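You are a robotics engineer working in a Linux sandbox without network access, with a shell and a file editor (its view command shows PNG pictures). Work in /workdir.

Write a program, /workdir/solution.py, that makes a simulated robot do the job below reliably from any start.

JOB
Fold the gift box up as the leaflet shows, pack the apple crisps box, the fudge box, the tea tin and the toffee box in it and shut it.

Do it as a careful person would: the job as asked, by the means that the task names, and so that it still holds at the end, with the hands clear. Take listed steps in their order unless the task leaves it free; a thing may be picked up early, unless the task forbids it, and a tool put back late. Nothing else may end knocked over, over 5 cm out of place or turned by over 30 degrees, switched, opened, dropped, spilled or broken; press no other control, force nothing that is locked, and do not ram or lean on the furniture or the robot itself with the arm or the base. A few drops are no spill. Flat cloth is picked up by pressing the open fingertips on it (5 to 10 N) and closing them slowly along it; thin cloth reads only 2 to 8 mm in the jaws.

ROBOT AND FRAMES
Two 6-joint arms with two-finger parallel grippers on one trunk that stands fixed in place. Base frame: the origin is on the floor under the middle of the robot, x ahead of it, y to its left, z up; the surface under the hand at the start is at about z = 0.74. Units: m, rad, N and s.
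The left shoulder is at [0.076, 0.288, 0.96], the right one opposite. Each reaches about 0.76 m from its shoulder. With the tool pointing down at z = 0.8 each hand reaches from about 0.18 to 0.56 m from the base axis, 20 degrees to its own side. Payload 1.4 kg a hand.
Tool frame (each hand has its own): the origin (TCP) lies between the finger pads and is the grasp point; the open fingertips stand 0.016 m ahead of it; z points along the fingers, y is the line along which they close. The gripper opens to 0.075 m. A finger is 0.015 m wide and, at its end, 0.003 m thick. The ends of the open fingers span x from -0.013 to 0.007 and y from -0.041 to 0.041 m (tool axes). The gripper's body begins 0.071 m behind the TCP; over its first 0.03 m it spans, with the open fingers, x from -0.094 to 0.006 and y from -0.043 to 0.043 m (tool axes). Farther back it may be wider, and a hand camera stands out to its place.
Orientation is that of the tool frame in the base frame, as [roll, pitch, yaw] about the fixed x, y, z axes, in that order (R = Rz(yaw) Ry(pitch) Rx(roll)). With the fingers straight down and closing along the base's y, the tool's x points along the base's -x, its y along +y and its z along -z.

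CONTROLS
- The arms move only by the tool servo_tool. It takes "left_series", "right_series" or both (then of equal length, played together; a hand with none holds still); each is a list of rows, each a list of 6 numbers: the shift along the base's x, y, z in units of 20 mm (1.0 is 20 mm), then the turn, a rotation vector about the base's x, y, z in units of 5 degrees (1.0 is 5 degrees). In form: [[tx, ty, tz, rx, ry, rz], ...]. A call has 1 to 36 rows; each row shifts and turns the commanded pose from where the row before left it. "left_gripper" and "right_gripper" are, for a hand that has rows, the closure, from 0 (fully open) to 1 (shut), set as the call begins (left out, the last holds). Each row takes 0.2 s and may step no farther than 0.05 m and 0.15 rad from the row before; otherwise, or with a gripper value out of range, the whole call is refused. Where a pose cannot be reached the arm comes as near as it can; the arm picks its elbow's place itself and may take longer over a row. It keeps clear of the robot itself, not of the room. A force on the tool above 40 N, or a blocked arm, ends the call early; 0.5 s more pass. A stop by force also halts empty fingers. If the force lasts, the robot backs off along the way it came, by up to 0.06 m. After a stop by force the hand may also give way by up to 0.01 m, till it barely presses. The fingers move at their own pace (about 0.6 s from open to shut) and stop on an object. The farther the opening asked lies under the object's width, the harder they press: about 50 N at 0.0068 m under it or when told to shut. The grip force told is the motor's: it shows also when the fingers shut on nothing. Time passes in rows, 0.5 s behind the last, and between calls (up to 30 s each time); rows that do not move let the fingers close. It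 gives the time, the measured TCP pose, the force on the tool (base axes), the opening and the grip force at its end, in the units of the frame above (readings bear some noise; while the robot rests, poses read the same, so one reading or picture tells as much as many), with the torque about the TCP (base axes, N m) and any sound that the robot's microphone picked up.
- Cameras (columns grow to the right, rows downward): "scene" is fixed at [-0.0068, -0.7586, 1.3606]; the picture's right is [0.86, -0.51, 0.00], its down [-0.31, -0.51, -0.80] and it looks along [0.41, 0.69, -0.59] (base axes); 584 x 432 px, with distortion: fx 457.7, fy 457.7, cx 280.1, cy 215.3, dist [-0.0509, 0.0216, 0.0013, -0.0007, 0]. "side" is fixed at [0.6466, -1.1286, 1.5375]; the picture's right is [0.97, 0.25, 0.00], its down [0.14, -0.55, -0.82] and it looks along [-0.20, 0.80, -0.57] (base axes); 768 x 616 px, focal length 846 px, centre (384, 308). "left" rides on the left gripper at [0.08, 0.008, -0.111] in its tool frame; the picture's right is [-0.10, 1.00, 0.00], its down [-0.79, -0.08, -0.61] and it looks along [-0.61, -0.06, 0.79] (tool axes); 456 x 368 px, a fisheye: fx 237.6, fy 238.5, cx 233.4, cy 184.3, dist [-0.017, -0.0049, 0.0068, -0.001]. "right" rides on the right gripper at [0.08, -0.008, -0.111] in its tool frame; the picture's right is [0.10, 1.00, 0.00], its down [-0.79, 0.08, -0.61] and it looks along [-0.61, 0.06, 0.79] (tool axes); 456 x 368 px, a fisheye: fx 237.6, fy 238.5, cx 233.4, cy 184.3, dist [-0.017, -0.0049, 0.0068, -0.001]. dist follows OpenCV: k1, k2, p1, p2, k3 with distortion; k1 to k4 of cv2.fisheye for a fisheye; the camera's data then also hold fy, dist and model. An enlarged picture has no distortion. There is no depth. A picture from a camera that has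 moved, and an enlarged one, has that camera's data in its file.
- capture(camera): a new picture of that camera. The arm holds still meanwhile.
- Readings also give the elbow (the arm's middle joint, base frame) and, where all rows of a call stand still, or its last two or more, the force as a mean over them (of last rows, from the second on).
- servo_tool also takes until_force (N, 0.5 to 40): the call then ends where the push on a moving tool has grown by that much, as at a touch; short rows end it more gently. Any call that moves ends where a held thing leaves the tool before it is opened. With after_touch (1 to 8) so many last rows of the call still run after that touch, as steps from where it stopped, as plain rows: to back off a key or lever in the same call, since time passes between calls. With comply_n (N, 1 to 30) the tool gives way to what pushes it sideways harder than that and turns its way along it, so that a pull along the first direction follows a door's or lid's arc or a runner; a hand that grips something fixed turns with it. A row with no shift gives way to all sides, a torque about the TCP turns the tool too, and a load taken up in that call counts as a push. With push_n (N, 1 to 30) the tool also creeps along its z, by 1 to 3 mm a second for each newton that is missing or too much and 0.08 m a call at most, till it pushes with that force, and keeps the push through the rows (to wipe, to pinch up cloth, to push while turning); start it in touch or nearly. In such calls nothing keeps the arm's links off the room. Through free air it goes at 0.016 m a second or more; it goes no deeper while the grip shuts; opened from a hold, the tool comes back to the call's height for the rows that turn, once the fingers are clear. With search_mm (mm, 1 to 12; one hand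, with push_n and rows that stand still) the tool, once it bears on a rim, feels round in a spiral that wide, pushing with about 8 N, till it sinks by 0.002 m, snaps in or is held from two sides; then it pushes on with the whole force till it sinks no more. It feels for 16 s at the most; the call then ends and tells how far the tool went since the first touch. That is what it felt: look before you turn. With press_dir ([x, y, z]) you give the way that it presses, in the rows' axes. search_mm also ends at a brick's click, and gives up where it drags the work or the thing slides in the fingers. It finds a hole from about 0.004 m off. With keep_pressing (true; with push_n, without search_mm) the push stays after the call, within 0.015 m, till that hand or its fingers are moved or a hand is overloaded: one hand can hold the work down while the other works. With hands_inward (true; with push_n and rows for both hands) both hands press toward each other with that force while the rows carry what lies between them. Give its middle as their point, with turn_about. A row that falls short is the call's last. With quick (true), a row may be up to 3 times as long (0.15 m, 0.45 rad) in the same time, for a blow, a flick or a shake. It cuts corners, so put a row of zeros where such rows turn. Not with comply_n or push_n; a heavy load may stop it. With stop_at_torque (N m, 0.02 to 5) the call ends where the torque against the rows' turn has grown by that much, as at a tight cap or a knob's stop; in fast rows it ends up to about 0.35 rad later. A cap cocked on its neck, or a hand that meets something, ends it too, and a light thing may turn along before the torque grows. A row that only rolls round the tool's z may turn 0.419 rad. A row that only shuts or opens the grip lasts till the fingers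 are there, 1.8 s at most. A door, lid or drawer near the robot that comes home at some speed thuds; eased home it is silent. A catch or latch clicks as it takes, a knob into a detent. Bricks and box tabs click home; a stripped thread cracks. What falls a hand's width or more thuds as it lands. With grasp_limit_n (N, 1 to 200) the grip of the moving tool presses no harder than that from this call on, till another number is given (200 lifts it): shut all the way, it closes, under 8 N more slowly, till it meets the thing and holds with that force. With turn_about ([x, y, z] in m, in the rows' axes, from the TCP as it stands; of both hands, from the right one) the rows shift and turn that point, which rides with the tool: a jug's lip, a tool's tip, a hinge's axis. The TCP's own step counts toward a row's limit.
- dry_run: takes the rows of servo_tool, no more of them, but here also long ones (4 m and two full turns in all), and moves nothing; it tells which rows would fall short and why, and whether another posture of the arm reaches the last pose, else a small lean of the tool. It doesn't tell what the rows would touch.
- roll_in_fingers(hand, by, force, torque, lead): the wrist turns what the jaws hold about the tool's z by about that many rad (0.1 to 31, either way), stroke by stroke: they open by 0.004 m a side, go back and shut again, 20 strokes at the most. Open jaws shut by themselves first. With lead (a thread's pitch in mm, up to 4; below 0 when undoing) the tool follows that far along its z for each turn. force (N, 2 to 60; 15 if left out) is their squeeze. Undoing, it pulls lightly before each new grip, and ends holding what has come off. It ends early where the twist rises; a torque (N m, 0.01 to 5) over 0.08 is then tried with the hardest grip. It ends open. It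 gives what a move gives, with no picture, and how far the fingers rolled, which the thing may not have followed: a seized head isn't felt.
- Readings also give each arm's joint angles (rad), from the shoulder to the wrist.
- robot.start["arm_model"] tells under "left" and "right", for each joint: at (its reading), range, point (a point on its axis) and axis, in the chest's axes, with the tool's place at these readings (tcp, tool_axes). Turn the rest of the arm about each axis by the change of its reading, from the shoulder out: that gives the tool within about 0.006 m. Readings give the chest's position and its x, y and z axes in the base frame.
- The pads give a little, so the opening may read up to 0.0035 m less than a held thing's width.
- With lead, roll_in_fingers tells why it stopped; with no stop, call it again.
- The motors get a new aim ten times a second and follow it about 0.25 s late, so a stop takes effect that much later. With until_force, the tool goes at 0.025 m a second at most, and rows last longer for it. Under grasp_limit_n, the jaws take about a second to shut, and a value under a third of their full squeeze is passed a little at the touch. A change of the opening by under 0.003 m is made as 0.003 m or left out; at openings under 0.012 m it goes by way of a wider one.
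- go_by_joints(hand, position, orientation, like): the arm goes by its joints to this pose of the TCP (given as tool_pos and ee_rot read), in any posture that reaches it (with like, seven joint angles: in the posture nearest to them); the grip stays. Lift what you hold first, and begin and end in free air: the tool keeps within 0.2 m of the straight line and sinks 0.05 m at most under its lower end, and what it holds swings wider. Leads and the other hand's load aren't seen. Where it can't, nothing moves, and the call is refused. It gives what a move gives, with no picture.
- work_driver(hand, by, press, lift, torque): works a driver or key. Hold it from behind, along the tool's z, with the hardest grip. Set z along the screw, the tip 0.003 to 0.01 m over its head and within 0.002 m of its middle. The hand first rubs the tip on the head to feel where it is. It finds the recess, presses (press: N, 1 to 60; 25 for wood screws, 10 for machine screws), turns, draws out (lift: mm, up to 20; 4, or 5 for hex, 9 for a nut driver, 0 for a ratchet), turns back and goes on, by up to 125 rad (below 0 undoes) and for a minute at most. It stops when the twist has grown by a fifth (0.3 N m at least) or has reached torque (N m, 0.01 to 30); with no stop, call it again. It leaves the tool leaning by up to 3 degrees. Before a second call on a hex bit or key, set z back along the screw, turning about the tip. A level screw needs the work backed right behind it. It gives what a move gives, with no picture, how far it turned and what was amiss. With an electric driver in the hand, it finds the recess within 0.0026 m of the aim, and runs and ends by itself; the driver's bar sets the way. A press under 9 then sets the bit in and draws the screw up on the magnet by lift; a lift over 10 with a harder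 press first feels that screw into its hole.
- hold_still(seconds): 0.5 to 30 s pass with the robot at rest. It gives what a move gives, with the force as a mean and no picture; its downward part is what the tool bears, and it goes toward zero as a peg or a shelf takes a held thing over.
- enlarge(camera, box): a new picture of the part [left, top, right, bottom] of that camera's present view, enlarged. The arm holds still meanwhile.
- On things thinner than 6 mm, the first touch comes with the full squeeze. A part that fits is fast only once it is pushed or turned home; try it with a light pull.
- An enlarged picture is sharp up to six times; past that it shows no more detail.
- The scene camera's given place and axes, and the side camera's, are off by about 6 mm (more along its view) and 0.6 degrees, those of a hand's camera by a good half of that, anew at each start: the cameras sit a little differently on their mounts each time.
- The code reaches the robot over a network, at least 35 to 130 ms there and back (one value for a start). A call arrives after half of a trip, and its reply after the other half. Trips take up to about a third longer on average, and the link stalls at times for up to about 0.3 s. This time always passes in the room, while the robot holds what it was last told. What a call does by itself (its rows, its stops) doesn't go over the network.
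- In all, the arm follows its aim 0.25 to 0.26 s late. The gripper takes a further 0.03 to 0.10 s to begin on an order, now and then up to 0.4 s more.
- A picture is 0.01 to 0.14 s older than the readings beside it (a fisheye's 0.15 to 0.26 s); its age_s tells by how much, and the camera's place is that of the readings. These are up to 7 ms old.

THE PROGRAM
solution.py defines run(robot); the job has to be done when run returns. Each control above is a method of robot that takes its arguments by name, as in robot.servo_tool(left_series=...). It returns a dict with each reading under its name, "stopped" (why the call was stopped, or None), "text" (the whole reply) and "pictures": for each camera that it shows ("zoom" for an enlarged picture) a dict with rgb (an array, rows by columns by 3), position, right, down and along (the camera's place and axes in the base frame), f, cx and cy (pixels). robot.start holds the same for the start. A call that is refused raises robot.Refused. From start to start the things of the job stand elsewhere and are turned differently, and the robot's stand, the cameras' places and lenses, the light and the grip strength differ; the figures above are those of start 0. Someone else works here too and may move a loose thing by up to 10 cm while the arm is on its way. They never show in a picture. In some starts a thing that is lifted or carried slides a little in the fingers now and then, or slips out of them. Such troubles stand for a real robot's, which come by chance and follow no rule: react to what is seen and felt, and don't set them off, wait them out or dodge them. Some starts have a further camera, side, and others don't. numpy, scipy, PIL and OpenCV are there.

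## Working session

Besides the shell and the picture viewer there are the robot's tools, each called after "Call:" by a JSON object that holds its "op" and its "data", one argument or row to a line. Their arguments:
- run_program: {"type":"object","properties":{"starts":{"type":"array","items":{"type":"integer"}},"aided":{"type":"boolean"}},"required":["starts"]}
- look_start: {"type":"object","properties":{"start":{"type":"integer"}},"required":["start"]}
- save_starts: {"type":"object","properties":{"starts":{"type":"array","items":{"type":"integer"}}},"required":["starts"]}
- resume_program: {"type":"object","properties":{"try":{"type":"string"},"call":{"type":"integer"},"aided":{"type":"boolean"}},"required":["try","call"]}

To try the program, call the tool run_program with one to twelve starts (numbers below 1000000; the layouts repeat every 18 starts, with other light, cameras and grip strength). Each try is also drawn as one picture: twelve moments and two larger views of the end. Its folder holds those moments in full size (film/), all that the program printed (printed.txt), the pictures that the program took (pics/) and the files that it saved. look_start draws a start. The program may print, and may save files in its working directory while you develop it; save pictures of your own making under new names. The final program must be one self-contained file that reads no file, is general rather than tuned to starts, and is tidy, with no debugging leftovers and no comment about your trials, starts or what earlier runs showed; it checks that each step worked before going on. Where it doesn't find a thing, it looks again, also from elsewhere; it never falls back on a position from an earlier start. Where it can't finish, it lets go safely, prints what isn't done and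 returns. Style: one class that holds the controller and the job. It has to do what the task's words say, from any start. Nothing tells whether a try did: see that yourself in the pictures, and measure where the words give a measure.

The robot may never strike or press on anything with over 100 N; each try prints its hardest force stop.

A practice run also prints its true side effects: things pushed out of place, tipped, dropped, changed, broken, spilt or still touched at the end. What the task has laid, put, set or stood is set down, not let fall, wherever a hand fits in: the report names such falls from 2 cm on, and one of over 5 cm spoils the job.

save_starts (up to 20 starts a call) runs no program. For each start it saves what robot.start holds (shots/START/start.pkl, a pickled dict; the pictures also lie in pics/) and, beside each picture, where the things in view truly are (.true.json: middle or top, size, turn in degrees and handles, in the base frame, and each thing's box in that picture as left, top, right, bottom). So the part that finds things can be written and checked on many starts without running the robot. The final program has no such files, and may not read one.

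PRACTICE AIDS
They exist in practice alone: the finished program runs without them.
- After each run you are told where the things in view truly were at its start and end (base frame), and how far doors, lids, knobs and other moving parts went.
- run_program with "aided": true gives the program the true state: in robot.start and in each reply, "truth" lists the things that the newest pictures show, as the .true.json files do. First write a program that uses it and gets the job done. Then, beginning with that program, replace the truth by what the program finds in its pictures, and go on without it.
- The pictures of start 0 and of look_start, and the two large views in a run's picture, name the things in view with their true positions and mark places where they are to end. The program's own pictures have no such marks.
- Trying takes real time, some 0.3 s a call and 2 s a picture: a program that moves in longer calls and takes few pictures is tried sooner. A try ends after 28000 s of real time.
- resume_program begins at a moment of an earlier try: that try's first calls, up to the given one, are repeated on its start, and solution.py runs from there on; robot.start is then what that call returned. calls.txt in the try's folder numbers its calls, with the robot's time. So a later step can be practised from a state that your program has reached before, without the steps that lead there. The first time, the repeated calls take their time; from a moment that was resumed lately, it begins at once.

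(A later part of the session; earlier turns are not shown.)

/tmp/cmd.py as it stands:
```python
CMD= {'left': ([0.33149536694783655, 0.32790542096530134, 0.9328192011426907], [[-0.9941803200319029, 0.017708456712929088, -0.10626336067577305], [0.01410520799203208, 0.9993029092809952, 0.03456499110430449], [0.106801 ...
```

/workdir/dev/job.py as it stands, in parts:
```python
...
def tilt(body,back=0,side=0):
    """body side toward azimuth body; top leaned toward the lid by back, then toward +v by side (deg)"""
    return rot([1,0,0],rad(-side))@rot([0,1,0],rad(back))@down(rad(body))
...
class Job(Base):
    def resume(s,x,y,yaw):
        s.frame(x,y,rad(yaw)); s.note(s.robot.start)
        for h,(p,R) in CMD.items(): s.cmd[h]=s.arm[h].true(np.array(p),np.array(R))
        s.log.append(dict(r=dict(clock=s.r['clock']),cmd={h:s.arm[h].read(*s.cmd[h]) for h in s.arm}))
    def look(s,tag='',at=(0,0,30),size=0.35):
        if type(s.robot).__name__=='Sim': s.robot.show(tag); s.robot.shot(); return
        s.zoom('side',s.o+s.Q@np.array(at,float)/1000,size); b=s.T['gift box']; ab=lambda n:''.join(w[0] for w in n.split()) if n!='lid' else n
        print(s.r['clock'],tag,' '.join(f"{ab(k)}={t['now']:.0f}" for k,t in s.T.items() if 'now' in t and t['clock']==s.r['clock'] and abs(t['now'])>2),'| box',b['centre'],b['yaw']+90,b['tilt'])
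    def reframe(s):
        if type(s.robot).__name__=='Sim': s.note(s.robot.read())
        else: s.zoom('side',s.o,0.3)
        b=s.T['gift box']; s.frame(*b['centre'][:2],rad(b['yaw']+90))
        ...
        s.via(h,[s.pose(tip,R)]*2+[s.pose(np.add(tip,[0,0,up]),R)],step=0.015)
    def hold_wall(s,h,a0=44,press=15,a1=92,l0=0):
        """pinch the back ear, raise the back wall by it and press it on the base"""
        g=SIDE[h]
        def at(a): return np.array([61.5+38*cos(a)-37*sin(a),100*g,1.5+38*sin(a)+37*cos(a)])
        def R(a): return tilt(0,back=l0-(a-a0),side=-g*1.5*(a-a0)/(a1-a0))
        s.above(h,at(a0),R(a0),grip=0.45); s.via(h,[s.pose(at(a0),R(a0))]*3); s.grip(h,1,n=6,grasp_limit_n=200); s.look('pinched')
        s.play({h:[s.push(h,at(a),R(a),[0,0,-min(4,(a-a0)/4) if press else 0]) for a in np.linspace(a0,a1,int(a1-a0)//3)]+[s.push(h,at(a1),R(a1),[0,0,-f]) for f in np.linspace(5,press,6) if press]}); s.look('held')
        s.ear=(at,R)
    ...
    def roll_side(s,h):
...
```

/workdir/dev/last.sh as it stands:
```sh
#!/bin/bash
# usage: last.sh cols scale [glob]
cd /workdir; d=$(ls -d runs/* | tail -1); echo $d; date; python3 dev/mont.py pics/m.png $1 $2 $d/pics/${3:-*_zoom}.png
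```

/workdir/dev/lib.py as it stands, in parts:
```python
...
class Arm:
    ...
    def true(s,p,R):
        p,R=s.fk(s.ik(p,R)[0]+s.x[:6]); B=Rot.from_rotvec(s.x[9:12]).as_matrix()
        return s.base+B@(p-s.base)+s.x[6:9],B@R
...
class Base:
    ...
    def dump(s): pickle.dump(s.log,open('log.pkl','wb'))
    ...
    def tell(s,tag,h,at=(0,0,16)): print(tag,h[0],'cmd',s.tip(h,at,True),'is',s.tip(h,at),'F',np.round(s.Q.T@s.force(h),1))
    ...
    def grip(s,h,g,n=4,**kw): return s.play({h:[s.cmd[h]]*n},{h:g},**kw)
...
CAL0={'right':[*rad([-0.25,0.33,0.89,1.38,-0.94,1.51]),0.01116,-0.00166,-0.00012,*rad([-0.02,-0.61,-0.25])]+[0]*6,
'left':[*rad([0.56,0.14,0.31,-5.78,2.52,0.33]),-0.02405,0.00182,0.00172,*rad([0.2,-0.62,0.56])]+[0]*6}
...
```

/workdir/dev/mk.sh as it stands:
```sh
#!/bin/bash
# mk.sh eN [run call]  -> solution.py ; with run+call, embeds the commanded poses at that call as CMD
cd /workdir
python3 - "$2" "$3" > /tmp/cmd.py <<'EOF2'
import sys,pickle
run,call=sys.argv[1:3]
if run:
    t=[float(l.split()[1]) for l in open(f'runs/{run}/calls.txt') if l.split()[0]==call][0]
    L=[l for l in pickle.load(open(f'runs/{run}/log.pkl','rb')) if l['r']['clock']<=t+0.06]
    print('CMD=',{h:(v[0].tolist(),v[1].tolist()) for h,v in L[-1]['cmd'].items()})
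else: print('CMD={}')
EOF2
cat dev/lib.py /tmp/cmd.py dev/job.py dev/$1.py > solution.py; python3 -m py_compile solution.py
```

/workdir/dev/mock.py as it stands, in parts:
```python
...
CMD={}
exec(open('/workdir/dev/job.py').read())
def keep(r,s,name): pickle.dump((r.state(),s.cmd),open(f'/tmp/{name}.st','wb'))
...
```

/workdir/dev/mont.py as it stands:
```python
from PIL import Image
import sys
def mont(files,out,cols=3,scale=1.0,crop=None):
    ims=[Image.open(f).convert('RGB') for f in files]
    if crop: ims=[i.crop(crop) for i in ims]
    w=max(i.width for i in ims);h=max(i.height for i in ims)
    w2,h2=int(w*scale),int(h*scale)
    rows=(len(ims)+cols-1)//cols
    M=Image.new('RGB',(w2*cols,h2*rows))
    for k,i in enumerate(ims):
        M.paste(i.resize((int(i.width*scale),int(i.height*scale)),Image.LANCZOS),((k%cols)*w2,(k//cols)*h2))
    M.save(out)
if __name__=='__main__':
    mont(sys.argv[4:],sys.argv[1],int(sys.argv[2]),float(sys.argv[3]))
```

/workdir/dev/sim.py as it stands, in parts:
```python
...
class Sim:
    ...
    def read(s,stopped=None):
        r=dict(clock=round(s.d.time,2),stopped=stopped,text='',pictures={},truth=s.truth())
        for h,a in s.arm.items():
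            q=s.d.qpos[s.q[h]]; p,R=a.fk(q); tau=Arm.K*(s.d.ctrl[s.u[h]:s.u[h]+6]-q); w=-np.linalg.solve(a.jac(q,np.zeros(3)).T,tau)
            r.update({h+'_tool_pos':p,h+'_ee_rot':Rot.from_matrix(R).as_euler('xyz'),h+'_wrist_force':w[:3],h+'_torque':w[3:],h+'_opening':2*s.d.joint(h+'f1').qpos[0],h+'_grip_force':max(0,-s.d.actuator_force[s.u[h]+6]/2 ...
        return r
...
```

Call:
{"op": "resume_program", "data": {
  "try": "026_start0",
  "call": 163,
  "aided": true
}}

```text
start 0: the program ran to its end; ended at 365 s after 54 calls; force stops 0; side effects: none; picture: runs/027_start0/film.png
truly, at the start (base frame, m): gift box middle [0.342, -0.112, 0.741], turned -74.0 degrees; apple crisps box middle [0.467, 0.264, 0.755], turned 56.0 degrees; gift box inside top [0.346, -0.111, 0.743], turned -74.0 degrees; fudge box middle [0.469, 0.147, 0.753], turned 85.0 degrees; tea tin middle [0.338, -0.477, 0.756], turned -158.0 degrees; toffee box middle [0.572, -0.274, 0.752], turned 176.0 degrees; gift box left wall top middle [0.296, 0.052, 0.741], turned to 0.0 degrees (shut 90.0, open 0.0); gift box left inner wall middle [0.287, 0.085, 0.741], turned to 0.0 degrees (shut 90.0, open 0.0); gift box left outer wall middle [0.306, 0.018, 0.741], turned to 0.0 degrees (shut 90.0, open 0.0); gift box left back ear middle [0.396, 0.036, 0.741], turned to 0.0 degrees (shut 90.0, open 0.0); gift box left front ear middle [0.219, -0.014, 0.741], turned to -0.0 degrees (shut 90.0, open 0.0); gift box right front ear middle [0.287, -0.259, 0.741], turned to -0.0 degrees (shut 90.0, open 0.0); gift box right outer wall middle [0.378, -0.242, 0.741], turned to 0.0 degrees (shut 90.0, open 0.0); gift box left lid wing middle [0.489, 0.049, 0.741],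 turned to 0.0 degrees (shut 90.0, open 0.0); gift box right wall top middle [0.387, -0.275, 0.741], turned to 0.0 degrees (shut 90.0, open 0.0); gift box back wall middle [0.431, -0.087, 0.741], turned to -0.0 degrees (shut 90.0, open 0.0)
truly, at the end (base frame, m): gift box middle [0.392, 0.014, 0.742], turned -91.0 degrees; apple crisps box middle [0.473, 0.274, 0.755], turned 53.0 degrees; gift box inside top [0.396, 0.014, 0.743], turned -91.0 degrees; fudge box middle [0.478, 0.151, 0.753], turned 91.0 degrees; tea tin middle [0.338, -0.477, 0.756], turned -158.0 degrees; toffee box middle [0.572, -0.274, 0.752], turned 176.0 degrees; gift box right wall top middle [0.39, -0.152, 0.765], turned to 2.1 degrees (shut 90.0, open 0.0); gift box right inner wall middle [0.39, -0.152, 0.797], turned to 72.5 degrees (shut 90.0, open 0.0); gift box right outer wall middle [0.39, -0.119, 0.753], turned to 20.5 degrees (shut 90.0, open 0.0); gift box right front ear middle [0.333, -0.099, 0.78], turned to 59.8 degrees (shut 90.0, open 0.0); gift box left back ear middle [0.47, 0.116, 0.779], turned to 83.5 degrees (shut 90.0, open 0.0); gift box back wall middle [0.482, 0.013, 0.755], turned to 25.0 degrees (shut 90.0, open 0.0); gift box left front ear middle [0.337, 0.123, 0.781], turned to 71.0 degrees (shut 90.0, open 0.0); gift box front wall middle [0.314, 0.015, 0.768], turned to 57.6 degrees (shut 90.0, open 0.0); gift box left outer wall middle [0.393, 0.149, 0.742], turned to -0.0 degrees (shut 90.0, open 0.0); gift box right back ear middle [0.468, -0.089, 0.779], turned to 85.5 degrees (shut 90.0, open 0.0)
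truly, parts that move: gift box left wall top turns from 90 (shut) to 0 (open) degrees: 0 at the start, 0 to 0 on the way, 0 at the end; gift box left inner wall turns from 90 (shut) to 0 (open) degrees: 0 at the start, 0 to 0 on the way, -0 at the end; gift box left outer wall turns from 90 (shut) to 0 (open) degrees: 0 at the start, -0.6 to 0 on the way, -0 at the end; gift box left back ear turns from 90 (shut) to 0 (open) degrees: 0 at the start, 0 to 83.5 on the way, 83.5 at the end; gift box left front ear turns from 90 (shut) to 0 (open) degrees: -0 at the start, -0 to 135.5 on the way, 71 at the end; gift box right front ear turns from 90 (shut) to 0 (open) degrees: -0 at the start, -1.5 to 143.4 on the way, 59.8 at the end; gift box right outer wall turns from 90 (shut) to 0 (open) degrees: 0 at the start, 0 to 86.8 on the way, 20.5 at the end; gift box left lid wing turns from 90 (shut) to 0 (open) degrees: 0 at the start, 0 to 0 on the way, 0 at the end
387, -0.083, 0.741] 9.0 0
314.9 free riw=72 rfe=75 fw=58 bw=23 lfe=71 lbe=77 | box [0.387, -0.083, 0.741] 9.0 0
edge r cmd [ -26.1 -146.7   -5.5] is [ -14.  -178.7    1.4] F [-0.8 -5.3  5.6]
323.6 up riw=73 rwt=2 row=49 rfe=75 rbe=86 fw=54 bw=23 lfe=71 lbe=77 | box [0.387, -0.083, 0.741] 8.0 0
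331.3 over riw=70 row=87 rfe=90 rbe=86 fw=54 bw=23 lfe=71 lbe=77 | box [0.387, -0.083, 0.741] 8.0 0
334.0 free riw=70 row=42 rfe=75 rbe=86 fw=54 bw=23 lfe=71 lbe=77 | box [0.387, -0.083, 0.741] 8.0 0
339.6 side riw=70 rfe=75 rbe=86 fw=54 bw=23 lfe=71 lbe=77 | box [0.387, -0.083, 0.742] 8.0 0
tamed left 341.8 23
TEXT 344.9 ['stops so far: 1', 'stopped in row 10 (left hand): the arm was blocked; the commanded pose is now the measured one']
STOP 344.9 stopped in row 10 (left hand): the arm was blocked; the commanded pose is now the measured one
TEXT 346.9 ['stops so far: 1']
346.9 pinched riw=70 fw=54 bw=24 lfe=71 lbe=68 | box [0.388, -0.083, 0.754] 8.0 12
tamed left 346.9 17
TEXT 348.0 ['left hand out of reach, approached as far as the arm can: row 2 (row 2: joint 4 at its end (1 is at the shoulder); short by 0.011 m and 0.14 rad)', 'stops so far: 1']
348.0 held riw=70 rfe=75 fw=54 bw=24 lfe=71 lbe=68 | box [0.388, -0.083, 0.754] 8.0 12
TEXT 351.2 ['stops so far: 1']
TEXT 353.2 ['stops so far: 1']
TEXT 355.2 ['stops so far: 1']
355.2 roll riw=74 row=50 rfe=75 rbe=86 lfe=71 lbe=71 | box [0.393, -0.058, 0.742] 5.0 0
TEXT 356.4 ['stops so far: 1']
356.4 roll riw=75 row=49 rfe=75 rbe=86 bw=24 lfe=71 lbe=71 | box [0.396, -0.042, 0.742] 3.0 0
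TEXT 357.5 ['stops so far: 1']
357.5 roll riw=79 rwt=2 row=50 rfe=75 rbe=86 bw=24 lfe=71 lbe=71 | box [0.397, -0.03, 0.741] 1.0 0
TEXT 358.6 ['stops so far: 1']
358.6 roll riw=98 rwt=4 row=49 rfe=75 rbe=86 bw=24 lfe=71 lbe=71 | box [0.396, -0.023, 0.741] 1.0 0
TEXT 359.9 ['stops so far: 1']
359.9 close riw=106 rwt=5 row=20 rfe=60 rbe=86 fw=58 bw=25 lfe=71 lbe=74 | box [0.394, 0.005, 0.742] 1.0 0
TEXT 361.2 ['stops so far: 1']
361.2 close riw=102 rwt=4 row=5 rfe=60 rbe=86 fw=58 bw=25 lfe=71 lbe=82 | box [0.392, 0.012, 0.742] -1.0 0
TEXT 362.4 ['stops so far: 1']
362.4 close riw=75 rwt=2 row=20 rfe=60 rbe=86 fw=58 bw=25 lfe=71 lbe=84 | box [0.392, 0.014, 0.742] -1.0 0
TEXT 363.5 ['stops so far: 1']
363.5 close riw=72 rwt=2 row=20 rfe=60 rbe=86 fw=58 bw=25 lfe=71 lbe=84 | box [0.392, 0.014, 0.742] -1.0 0
TEXT 365.2 ['stops so far: 1']
365.2 shut riw=72 rwt=2 row=20 rfe=60 rbe=86 fw=58 bw=25 lfe=71 lbe=84 | box [0.392, 0.014, 0.742] -1.0 0
```

```bash
cd /workdir; bash dev/last.sh 5 0.4
```

```text
runs/027_start0
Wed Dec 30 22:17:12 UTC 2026
```

View /workdir/pics/m.png

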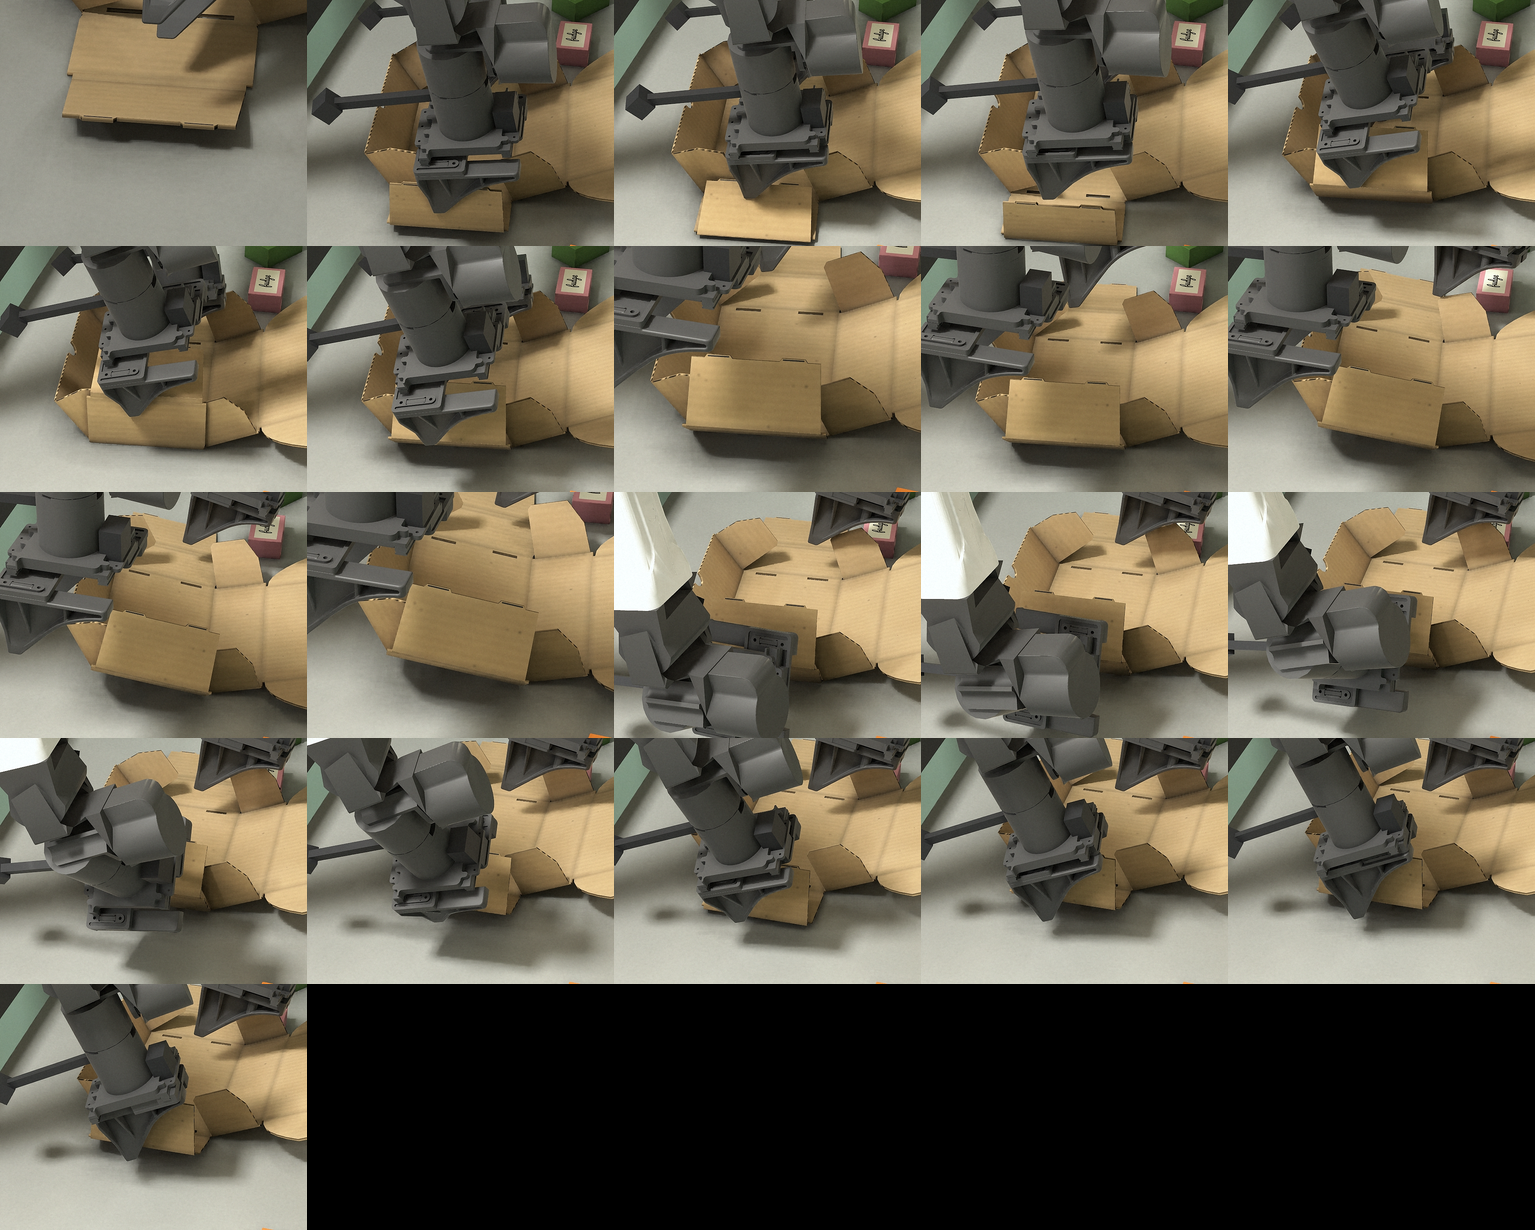

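```bash
cd /workdir; head -12 runs/027_start0/printed.txt | cut -c1-170; awk '$2>333 && $2<346' runs/027_start0/calls.txt; grep -n "def crease_torque\|keep" dev/sim.py | head; python3 - <<'EOF'
import json,glob
f=sorted(glob.glob('/workdir/shots/0/pics/*side*.true.json'))[0]
print(open(f).read()[:1500])
EOF
```

```text
   steer [  -5. -210.   24.] [  -5.4 -214.8   23.4] lag 4.5 k 1.46 [-0.6 -2.4  1.2]
   steer [  -5. -177.   44.] [  -4.8 -174.6   43.1] lag -2.3 k 1.27 [ 0.8 -2.8  0.5]
308.9 up riw=54 rwt=14 row=13 rfe=75 rbe=86 fw=58 bw=23 lfe=71 lbe=77 | box [0.387, -0.083, 0.741] 9.0 0
   steer [  -5. -148.   42.] [  -6.5 -139.7   41.2] lag -7.3 k 0.80 [ 1.3 -2.5  2.2]
   steer [  -5. -134.   28.] [  -6.9 -132.7   27.2] lag -1.4 k 0.68 [ 0.5 -2.1  1.3]
312.7 over riw=140 rwt=11 row=3 rfe=75 rbe=86 fw=58 bw=23 lfe=71 lbe=77 | box [0.387, -0.083, 0.741] 9.0 0
314.9 free riw=72 rfe=75 fw=58 bw=23 lfe=71 lbe=77 | box [0.387, -0.083, 0.741] 9.0 0
edge r cmd [ -26.1 -146.7   -5.5] is [ -14.  -178.7    1.4] F [-0.8 -5.3  5.6]
323.6 up riw=73 rwt=2 row=49 rfe=75 rbe=86 fw=54 bw=23 lfe=71 lbe=77 | box [0.387, -0.083, 0.741] 8.0 0
331.3 over riw=70 row=87 rfe=90 rbe=86 fw=54 bw=23 lfe=71 lbe=77 | box [0.387, -0.083, 0.741] 8.0 0
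334.0 free riw=70 row=42 rfe=75 rbe=86 fw=54 bw=23 lfe=71 lbe=77 | box [0.387, -0.083, 0.741] 8.0 0
339.6 side riw=70 rfe=75 rbe=86 fw=54 bw=23 lfe=71 lbe=77 | box [0.387, -0.083, 0.742] 8.0 0
185 334.0 s servo_tool
186 334.0 s enlarge
187 336.2 s servo_tool
188 339.6 s servo_tool
189 339.7 s enlarge
190 339.8 s enlarge
191 341.8 s servo_tool
192 344.9 s servo_tool
31:    def __init__(s,box=(0.342,-0.112,15.6),items=((.467,.264,56),(.469,.147,85),(.338,-.477,-158),(.572,-.274,176)),k=1.45,keep=0.6,y0=12,err=None,mu=1.0,lat=None):
32:        s.keep=keep;s.y0=rad(y0);s.meshes=[];s.arm={h:Arm(h) for h in('left','right')}; s.err=err or {}
99:        a=d.qpos[s.ja]; st=m.qpos_spring[s.ja]; yl=s.y0+(1/s.keep-1)*np.abs(st)
100:        m.qpos_spring[s.ja]=st+s.keep*(np.maximum(0,a-st-yl)+np.minimum(0,a-st+yl))
{"time_s": 0.0, "things": [{"name": "gift box", "centre": [0.342, -0.112, 0.741], "size": [0.206, 0.123, 0.003], "yaw": -74.0, "tilt": 0, "foot_top_z": [0.74, 0.743], "box": [313, 302, 399, 383]}, {"name": "apple crisps box", "centre": [0.467, 0.264, 0.755], "size": [0.07, 0.044, 0.03], "yaw": 56.0, "tilt": 0, "foot_top_z": [0.74, 0.77], "box": [453, 212, 497, 246]}, {"name": "gift box inside", "top": [0.346, -0.111, 0.743], "size": [0.162, 0.096], "yaw": -74.0}, {"name": "fudge box", "centre": [0.469, 0.147, 0.753], "size": [0.068, 0.042, 0.026], "yaw": 85.0, "tilt": 0, "foot_top_z": [0.74, 0.766], "box": [449, 244, 482, 279]}, {"name": "tea tin", "centre": [0.338, -0.477, 0.756], "size": [0.062, 0.044, 0.032], "yaw": -158.0, "tilt": 0, "foot_top_z": [0.74, 0.772], "box": [244, 482, 298, 528]}, {"name": "toffee box", "centre": [0.572, -0.274, 0.752], "size": [0.066, 0.04, 0.024], "yaw": 176.0, "tilt": 0, "foot_top_z": [0.74, 0.764], "box": [459, 408, 515, 450]}, {"name":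 "gift box left wall top", "centre": [0.296, 0.052, 0.741], "moves": "turns", "axis": [0.96, 0.27, 0.0], "pivot": [0.297, 0.048, 0.741], "now": 0.0, "shut_open": [90.0, 0.0], "box": [323, 280, 391, 282]}, {"name": "gift box left inner wall", "centre": [0.287, 0.085, 0.741], "handles": [[0.281, 0.107, 0.741]], "moves": "turns", "axis": [0.96, 0.27, 0.0], "pivot": [0.295, 0.055, 0.741], "now": 0.0, "shut_open": [90.0, 0.0], "box": [323, 261, 391, 280]}, {"name": "gift box left outer wall", "centre": [0.306, 0.0
```

```bash
cd /workdir
python3 - <<'EOF'
t=open('/workdir/dev/job.py').read()
t=t.replace("def hold_wall(s,h,a0=44,press=15,a1=92,l0=0):","def hold_wall(s,h,a0=44,press=15,a1=92,l0=0,l1=None,N=200):")
t=t.replace("def R(a): return tilt(0,back=l0-(a-a0),side","def R(a): return tilt(0,back=l0-(a-a0) if l1 is None else max(l1,l0-(a-a0)),side")
t=t.replace("s.grip(h,1,n=6,grasp_limit_n=200); s.look('pinched')","s.grip(h,1,n=6,grasp_limit_n=N); s.look('pinched')")
open('/workdir/dev/job.py','w').write(t)
EOF
cat > dev/e21.py <<'EOF'
def run(robot,cal=CAL0):
    s=Job(robot,cal); s.resume(.387,-.083,8.3); h='right'
    s.hold_wall('left',23,14,92,-8,-54,35); s.reframe(); s.tell('held','left'); s.dump()
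    s.roll_side(h); s.dump()
EOF
bash dev/mk.sh e21 027_start0 190
```

```text
(no output)
```

Call:
{"op": "resume_program", "data": {
  "try": "027_start0",
  "call": 190,
  "aided": true
}}

```text
start 0: the program ran to its end; ended at 376 s after 28 calls; force stops 0; side effects: gift box left back ear is still touched; gift box right side is still touched; gift box right inner is still touched; picture: runs/028_start0/film.png
truly, at the start (base frame, m): gift box middle [0.342, -0.112, 0.741], turned -74.0 degrees; apple crisps box middle [0.467, 0.264, 0.755], turned 56.0 degrees; gift box inside top [0.346, -0.111, 0.743], turned -74.0 degrees; fudge box middle [0.469, 0.147, 0.753], turned 85.0 degrees; tea tin middle [0.338, -0.477, 0.756], turned -158.0 degrees; toffee box middle [0.572, -0.274, 0.752], turned 176.0 degrees; gift box left wall top middle [0.296, 0.052, 0.741], turned to 0.0 degrees (shut 90.0, open 0.0); gift box left inner wall middle [0.287, 0.085, 0.741], turned to 0.0 degrees (shut 90.0, open 0.0); gift box left outer wall middle [0.306, 0.018, 0.741], turned to 0.0 degrees (shut 90.0, open 0.0); gift box left back ear middle [0.396, 0.036, 0.741], turned to 0.0 degrees (shut 90.0, open 0.0); gift box left front ear middle [0.219, -0.014, 0.741], turned to -0.0 degrees (shut 90.0, open 0.0); gift box right front ear middle [0.287, -0.259, 0.741], turned to -0.0 degrees (shut 90.0, open 0.0); gift box right outer wall middle [0.378, -0.242, 0.741], turned to 0.0 degrees (shut 90.0, open 0.0); gift box left lid wing middle [0.489, 0.049, 0.741], turned to 0.0 degrees (shut 90.0, open 0.0); gift box right wall top middle [0.387, -0.275, 0.741], turned to 0.0 degrees (shut 90.0, open 0.0); gift box back wall middle [0.431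, -0.087, 0.741], turned to -0.0 degrees (shut 90.0, open 0.0)
truly, at the end (base frame, m): gift box middle [0.367, -0.079, 0.741], turned -90.0 degrees; apple crisps box middle [0.467, 0.264, 0.755], turned 56.0 degrees; gift box inside top [0.371, -0.079, 0.743], turned -90.0 degrees; fudge box middle [0.476, 0.148, 0.753], turned 94.0 degrees; tea tin middle [0.338, -0.477, 0.756], turned -158.0 degrees; toffee box middle [0.572, -0.274, 0.752], turned 176.0 degrees; gift box right wall top middle [0.368, -0.166, 0.806], turned to 4.9 degrees (shut 90.0, open 0.0); gift box left back ear middle [0.419, 0.018, 0.781], turned to 96.3 degrees (shut 90.0, open 0.0); gift box right inner wall middle [0.368, -0.134, 0.803], turned to 82.1 degrees (shut 90.0, open 0.0); gift box right outer wall middle [0.368, -0.175, 0.772], turned to 104.5 degrees (shut 90.0, open 0.0); gift box right front ear middle [0.311, -0.163, 0.779], turned to 125.9 degrees (shut 90.0, open 0.0); gift box left outer wall middle [0.367, 0.056, 0.742], turned to 0.0 degrees (shut 90.0, open 0.0); gift box right back ear middle [0.424, -0.163, 0.779], turned to 125.4 degrees (shut 90.0, open 0.0); gift box left front ear middle [0.313, 0.029, 0.781], turned to 71.1 degrees (shut 90.0, open 0.0); gift box left lid wing middle [0.489, 0.037, 0.85], turned to 0.0 degrees (shut 90.0, open 0.0); gift box left wall top middle [0.367, 0.091, 0.742], turned to 0.0 degrees (shut 90.0, open 0.0)
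truly, parts that move: gift box left wall top turns from 90 (shut) to 0 (open) degrees: 0 at the start, 0 to 0 on the way, 0 at the end; gift box left inner wall turns from 90 (shut) to 0 (open) degrees: 0 at the start, 0 to 0 on the way, -0 at the end; gift box left outer wall turns from 90 (shut) to 0 (open) degrees: 0 at the start, 0 to 0 on the way, 0 at the end; gift box left back ear turns from 90 (shut) to 0 (open) degrees: 0 at the start, 0 to 96.4 on the way, 96.3 at the end; gift box left front ear turns from 90 (shut) to 0 (open) degrees: -0 at the start, -0 to 71.2 on the way, 71.1 at the end; gift box right front ear turns from 90 (shut) to 0 (open) degrees: -0 at the start, -0 to 125.9 on the way, 125.9 at the end; gift box right outer wall turns from 90 (shut) to 0 (open) degrees: 0 at the start, 0 to 104.9 on the way, 104.5 at the end; gift box left lid wing turns from 90 (shut) to 0 (open) degrees: 0 at the start, 0 to 0 on the way, 0 at the end
346.6 pinched lfe=71 lbe=90 bw=24 riw=70 | box [0.386, -0.079, 0.742] 8.0 0
tamed left 346.6 20
353.4 held lfe=71 fw=54 lbe=96 bw=54 riw=70 | box [0.368, -0.08, 0.742] 1.0 0
held l cmd [-19.6 133.6 -18.5] is [ 52.  100.6  48. ] F [-0.5  2.9 18.1]
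360.5 roll lfe=71 lbe=96 rfe=75 riw=86 rbe=86 rwt=3 row=61 | box [0.367, -0.079, 0.742] 0.0 0
361.8 roll lfe=71 lbe=96 rfe=79 riw=86 rbe=86 rwt=3 row=70 | box [0.367, -0.079, 0.742] 0.0 0
362.9 roll lfe=71 lbe=96 rfe=88 riw=85 rbe=87 rwt=3 row=78 | box [0.367, -0.079, 0.742] 0.0 0
364.1 roll lfe=71 lbe=96 rfe=104 riw=82 rbe=102 rwt=3 row=90 | box [0.367, -0.079, 0.742] 0.0 0
365.4 close lfe=71 lbe=96 rfe=118 riw=83 rbe=116 row=101 | box [0.367, -0.079, 0.741] 0.0 0
366.6 close lfe=71 lbe=96 rfe=123 riw=74 rbe=122 rwt=10 row=104 | box [0.367, -0.079, 0.741] 0.0 0
368.4 close lfe=71 lbe=96 rfe=125 riw=74 rbe=124 rwt=11 row=105 | box [0.367, -0.079, 0.741] 0.0 0
370.0 close lfe=71 lbe=96 rfe=125 riw=75 rbe=124 rwt=10 row=105 | box [0.367, -0.079, 0.741] 0.0 0
376.3 shut lfe=71 lbe=96 rfe=126 riw=82 rbe=125 rwt=5 row=104 | box [0.367, -0.079, 0.741] 0.0 0
```

```bash
cd /workdir; bash dev/last.sh 5 0.4
```

```text
runs/028_start0
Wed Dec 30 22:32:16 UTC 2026
```

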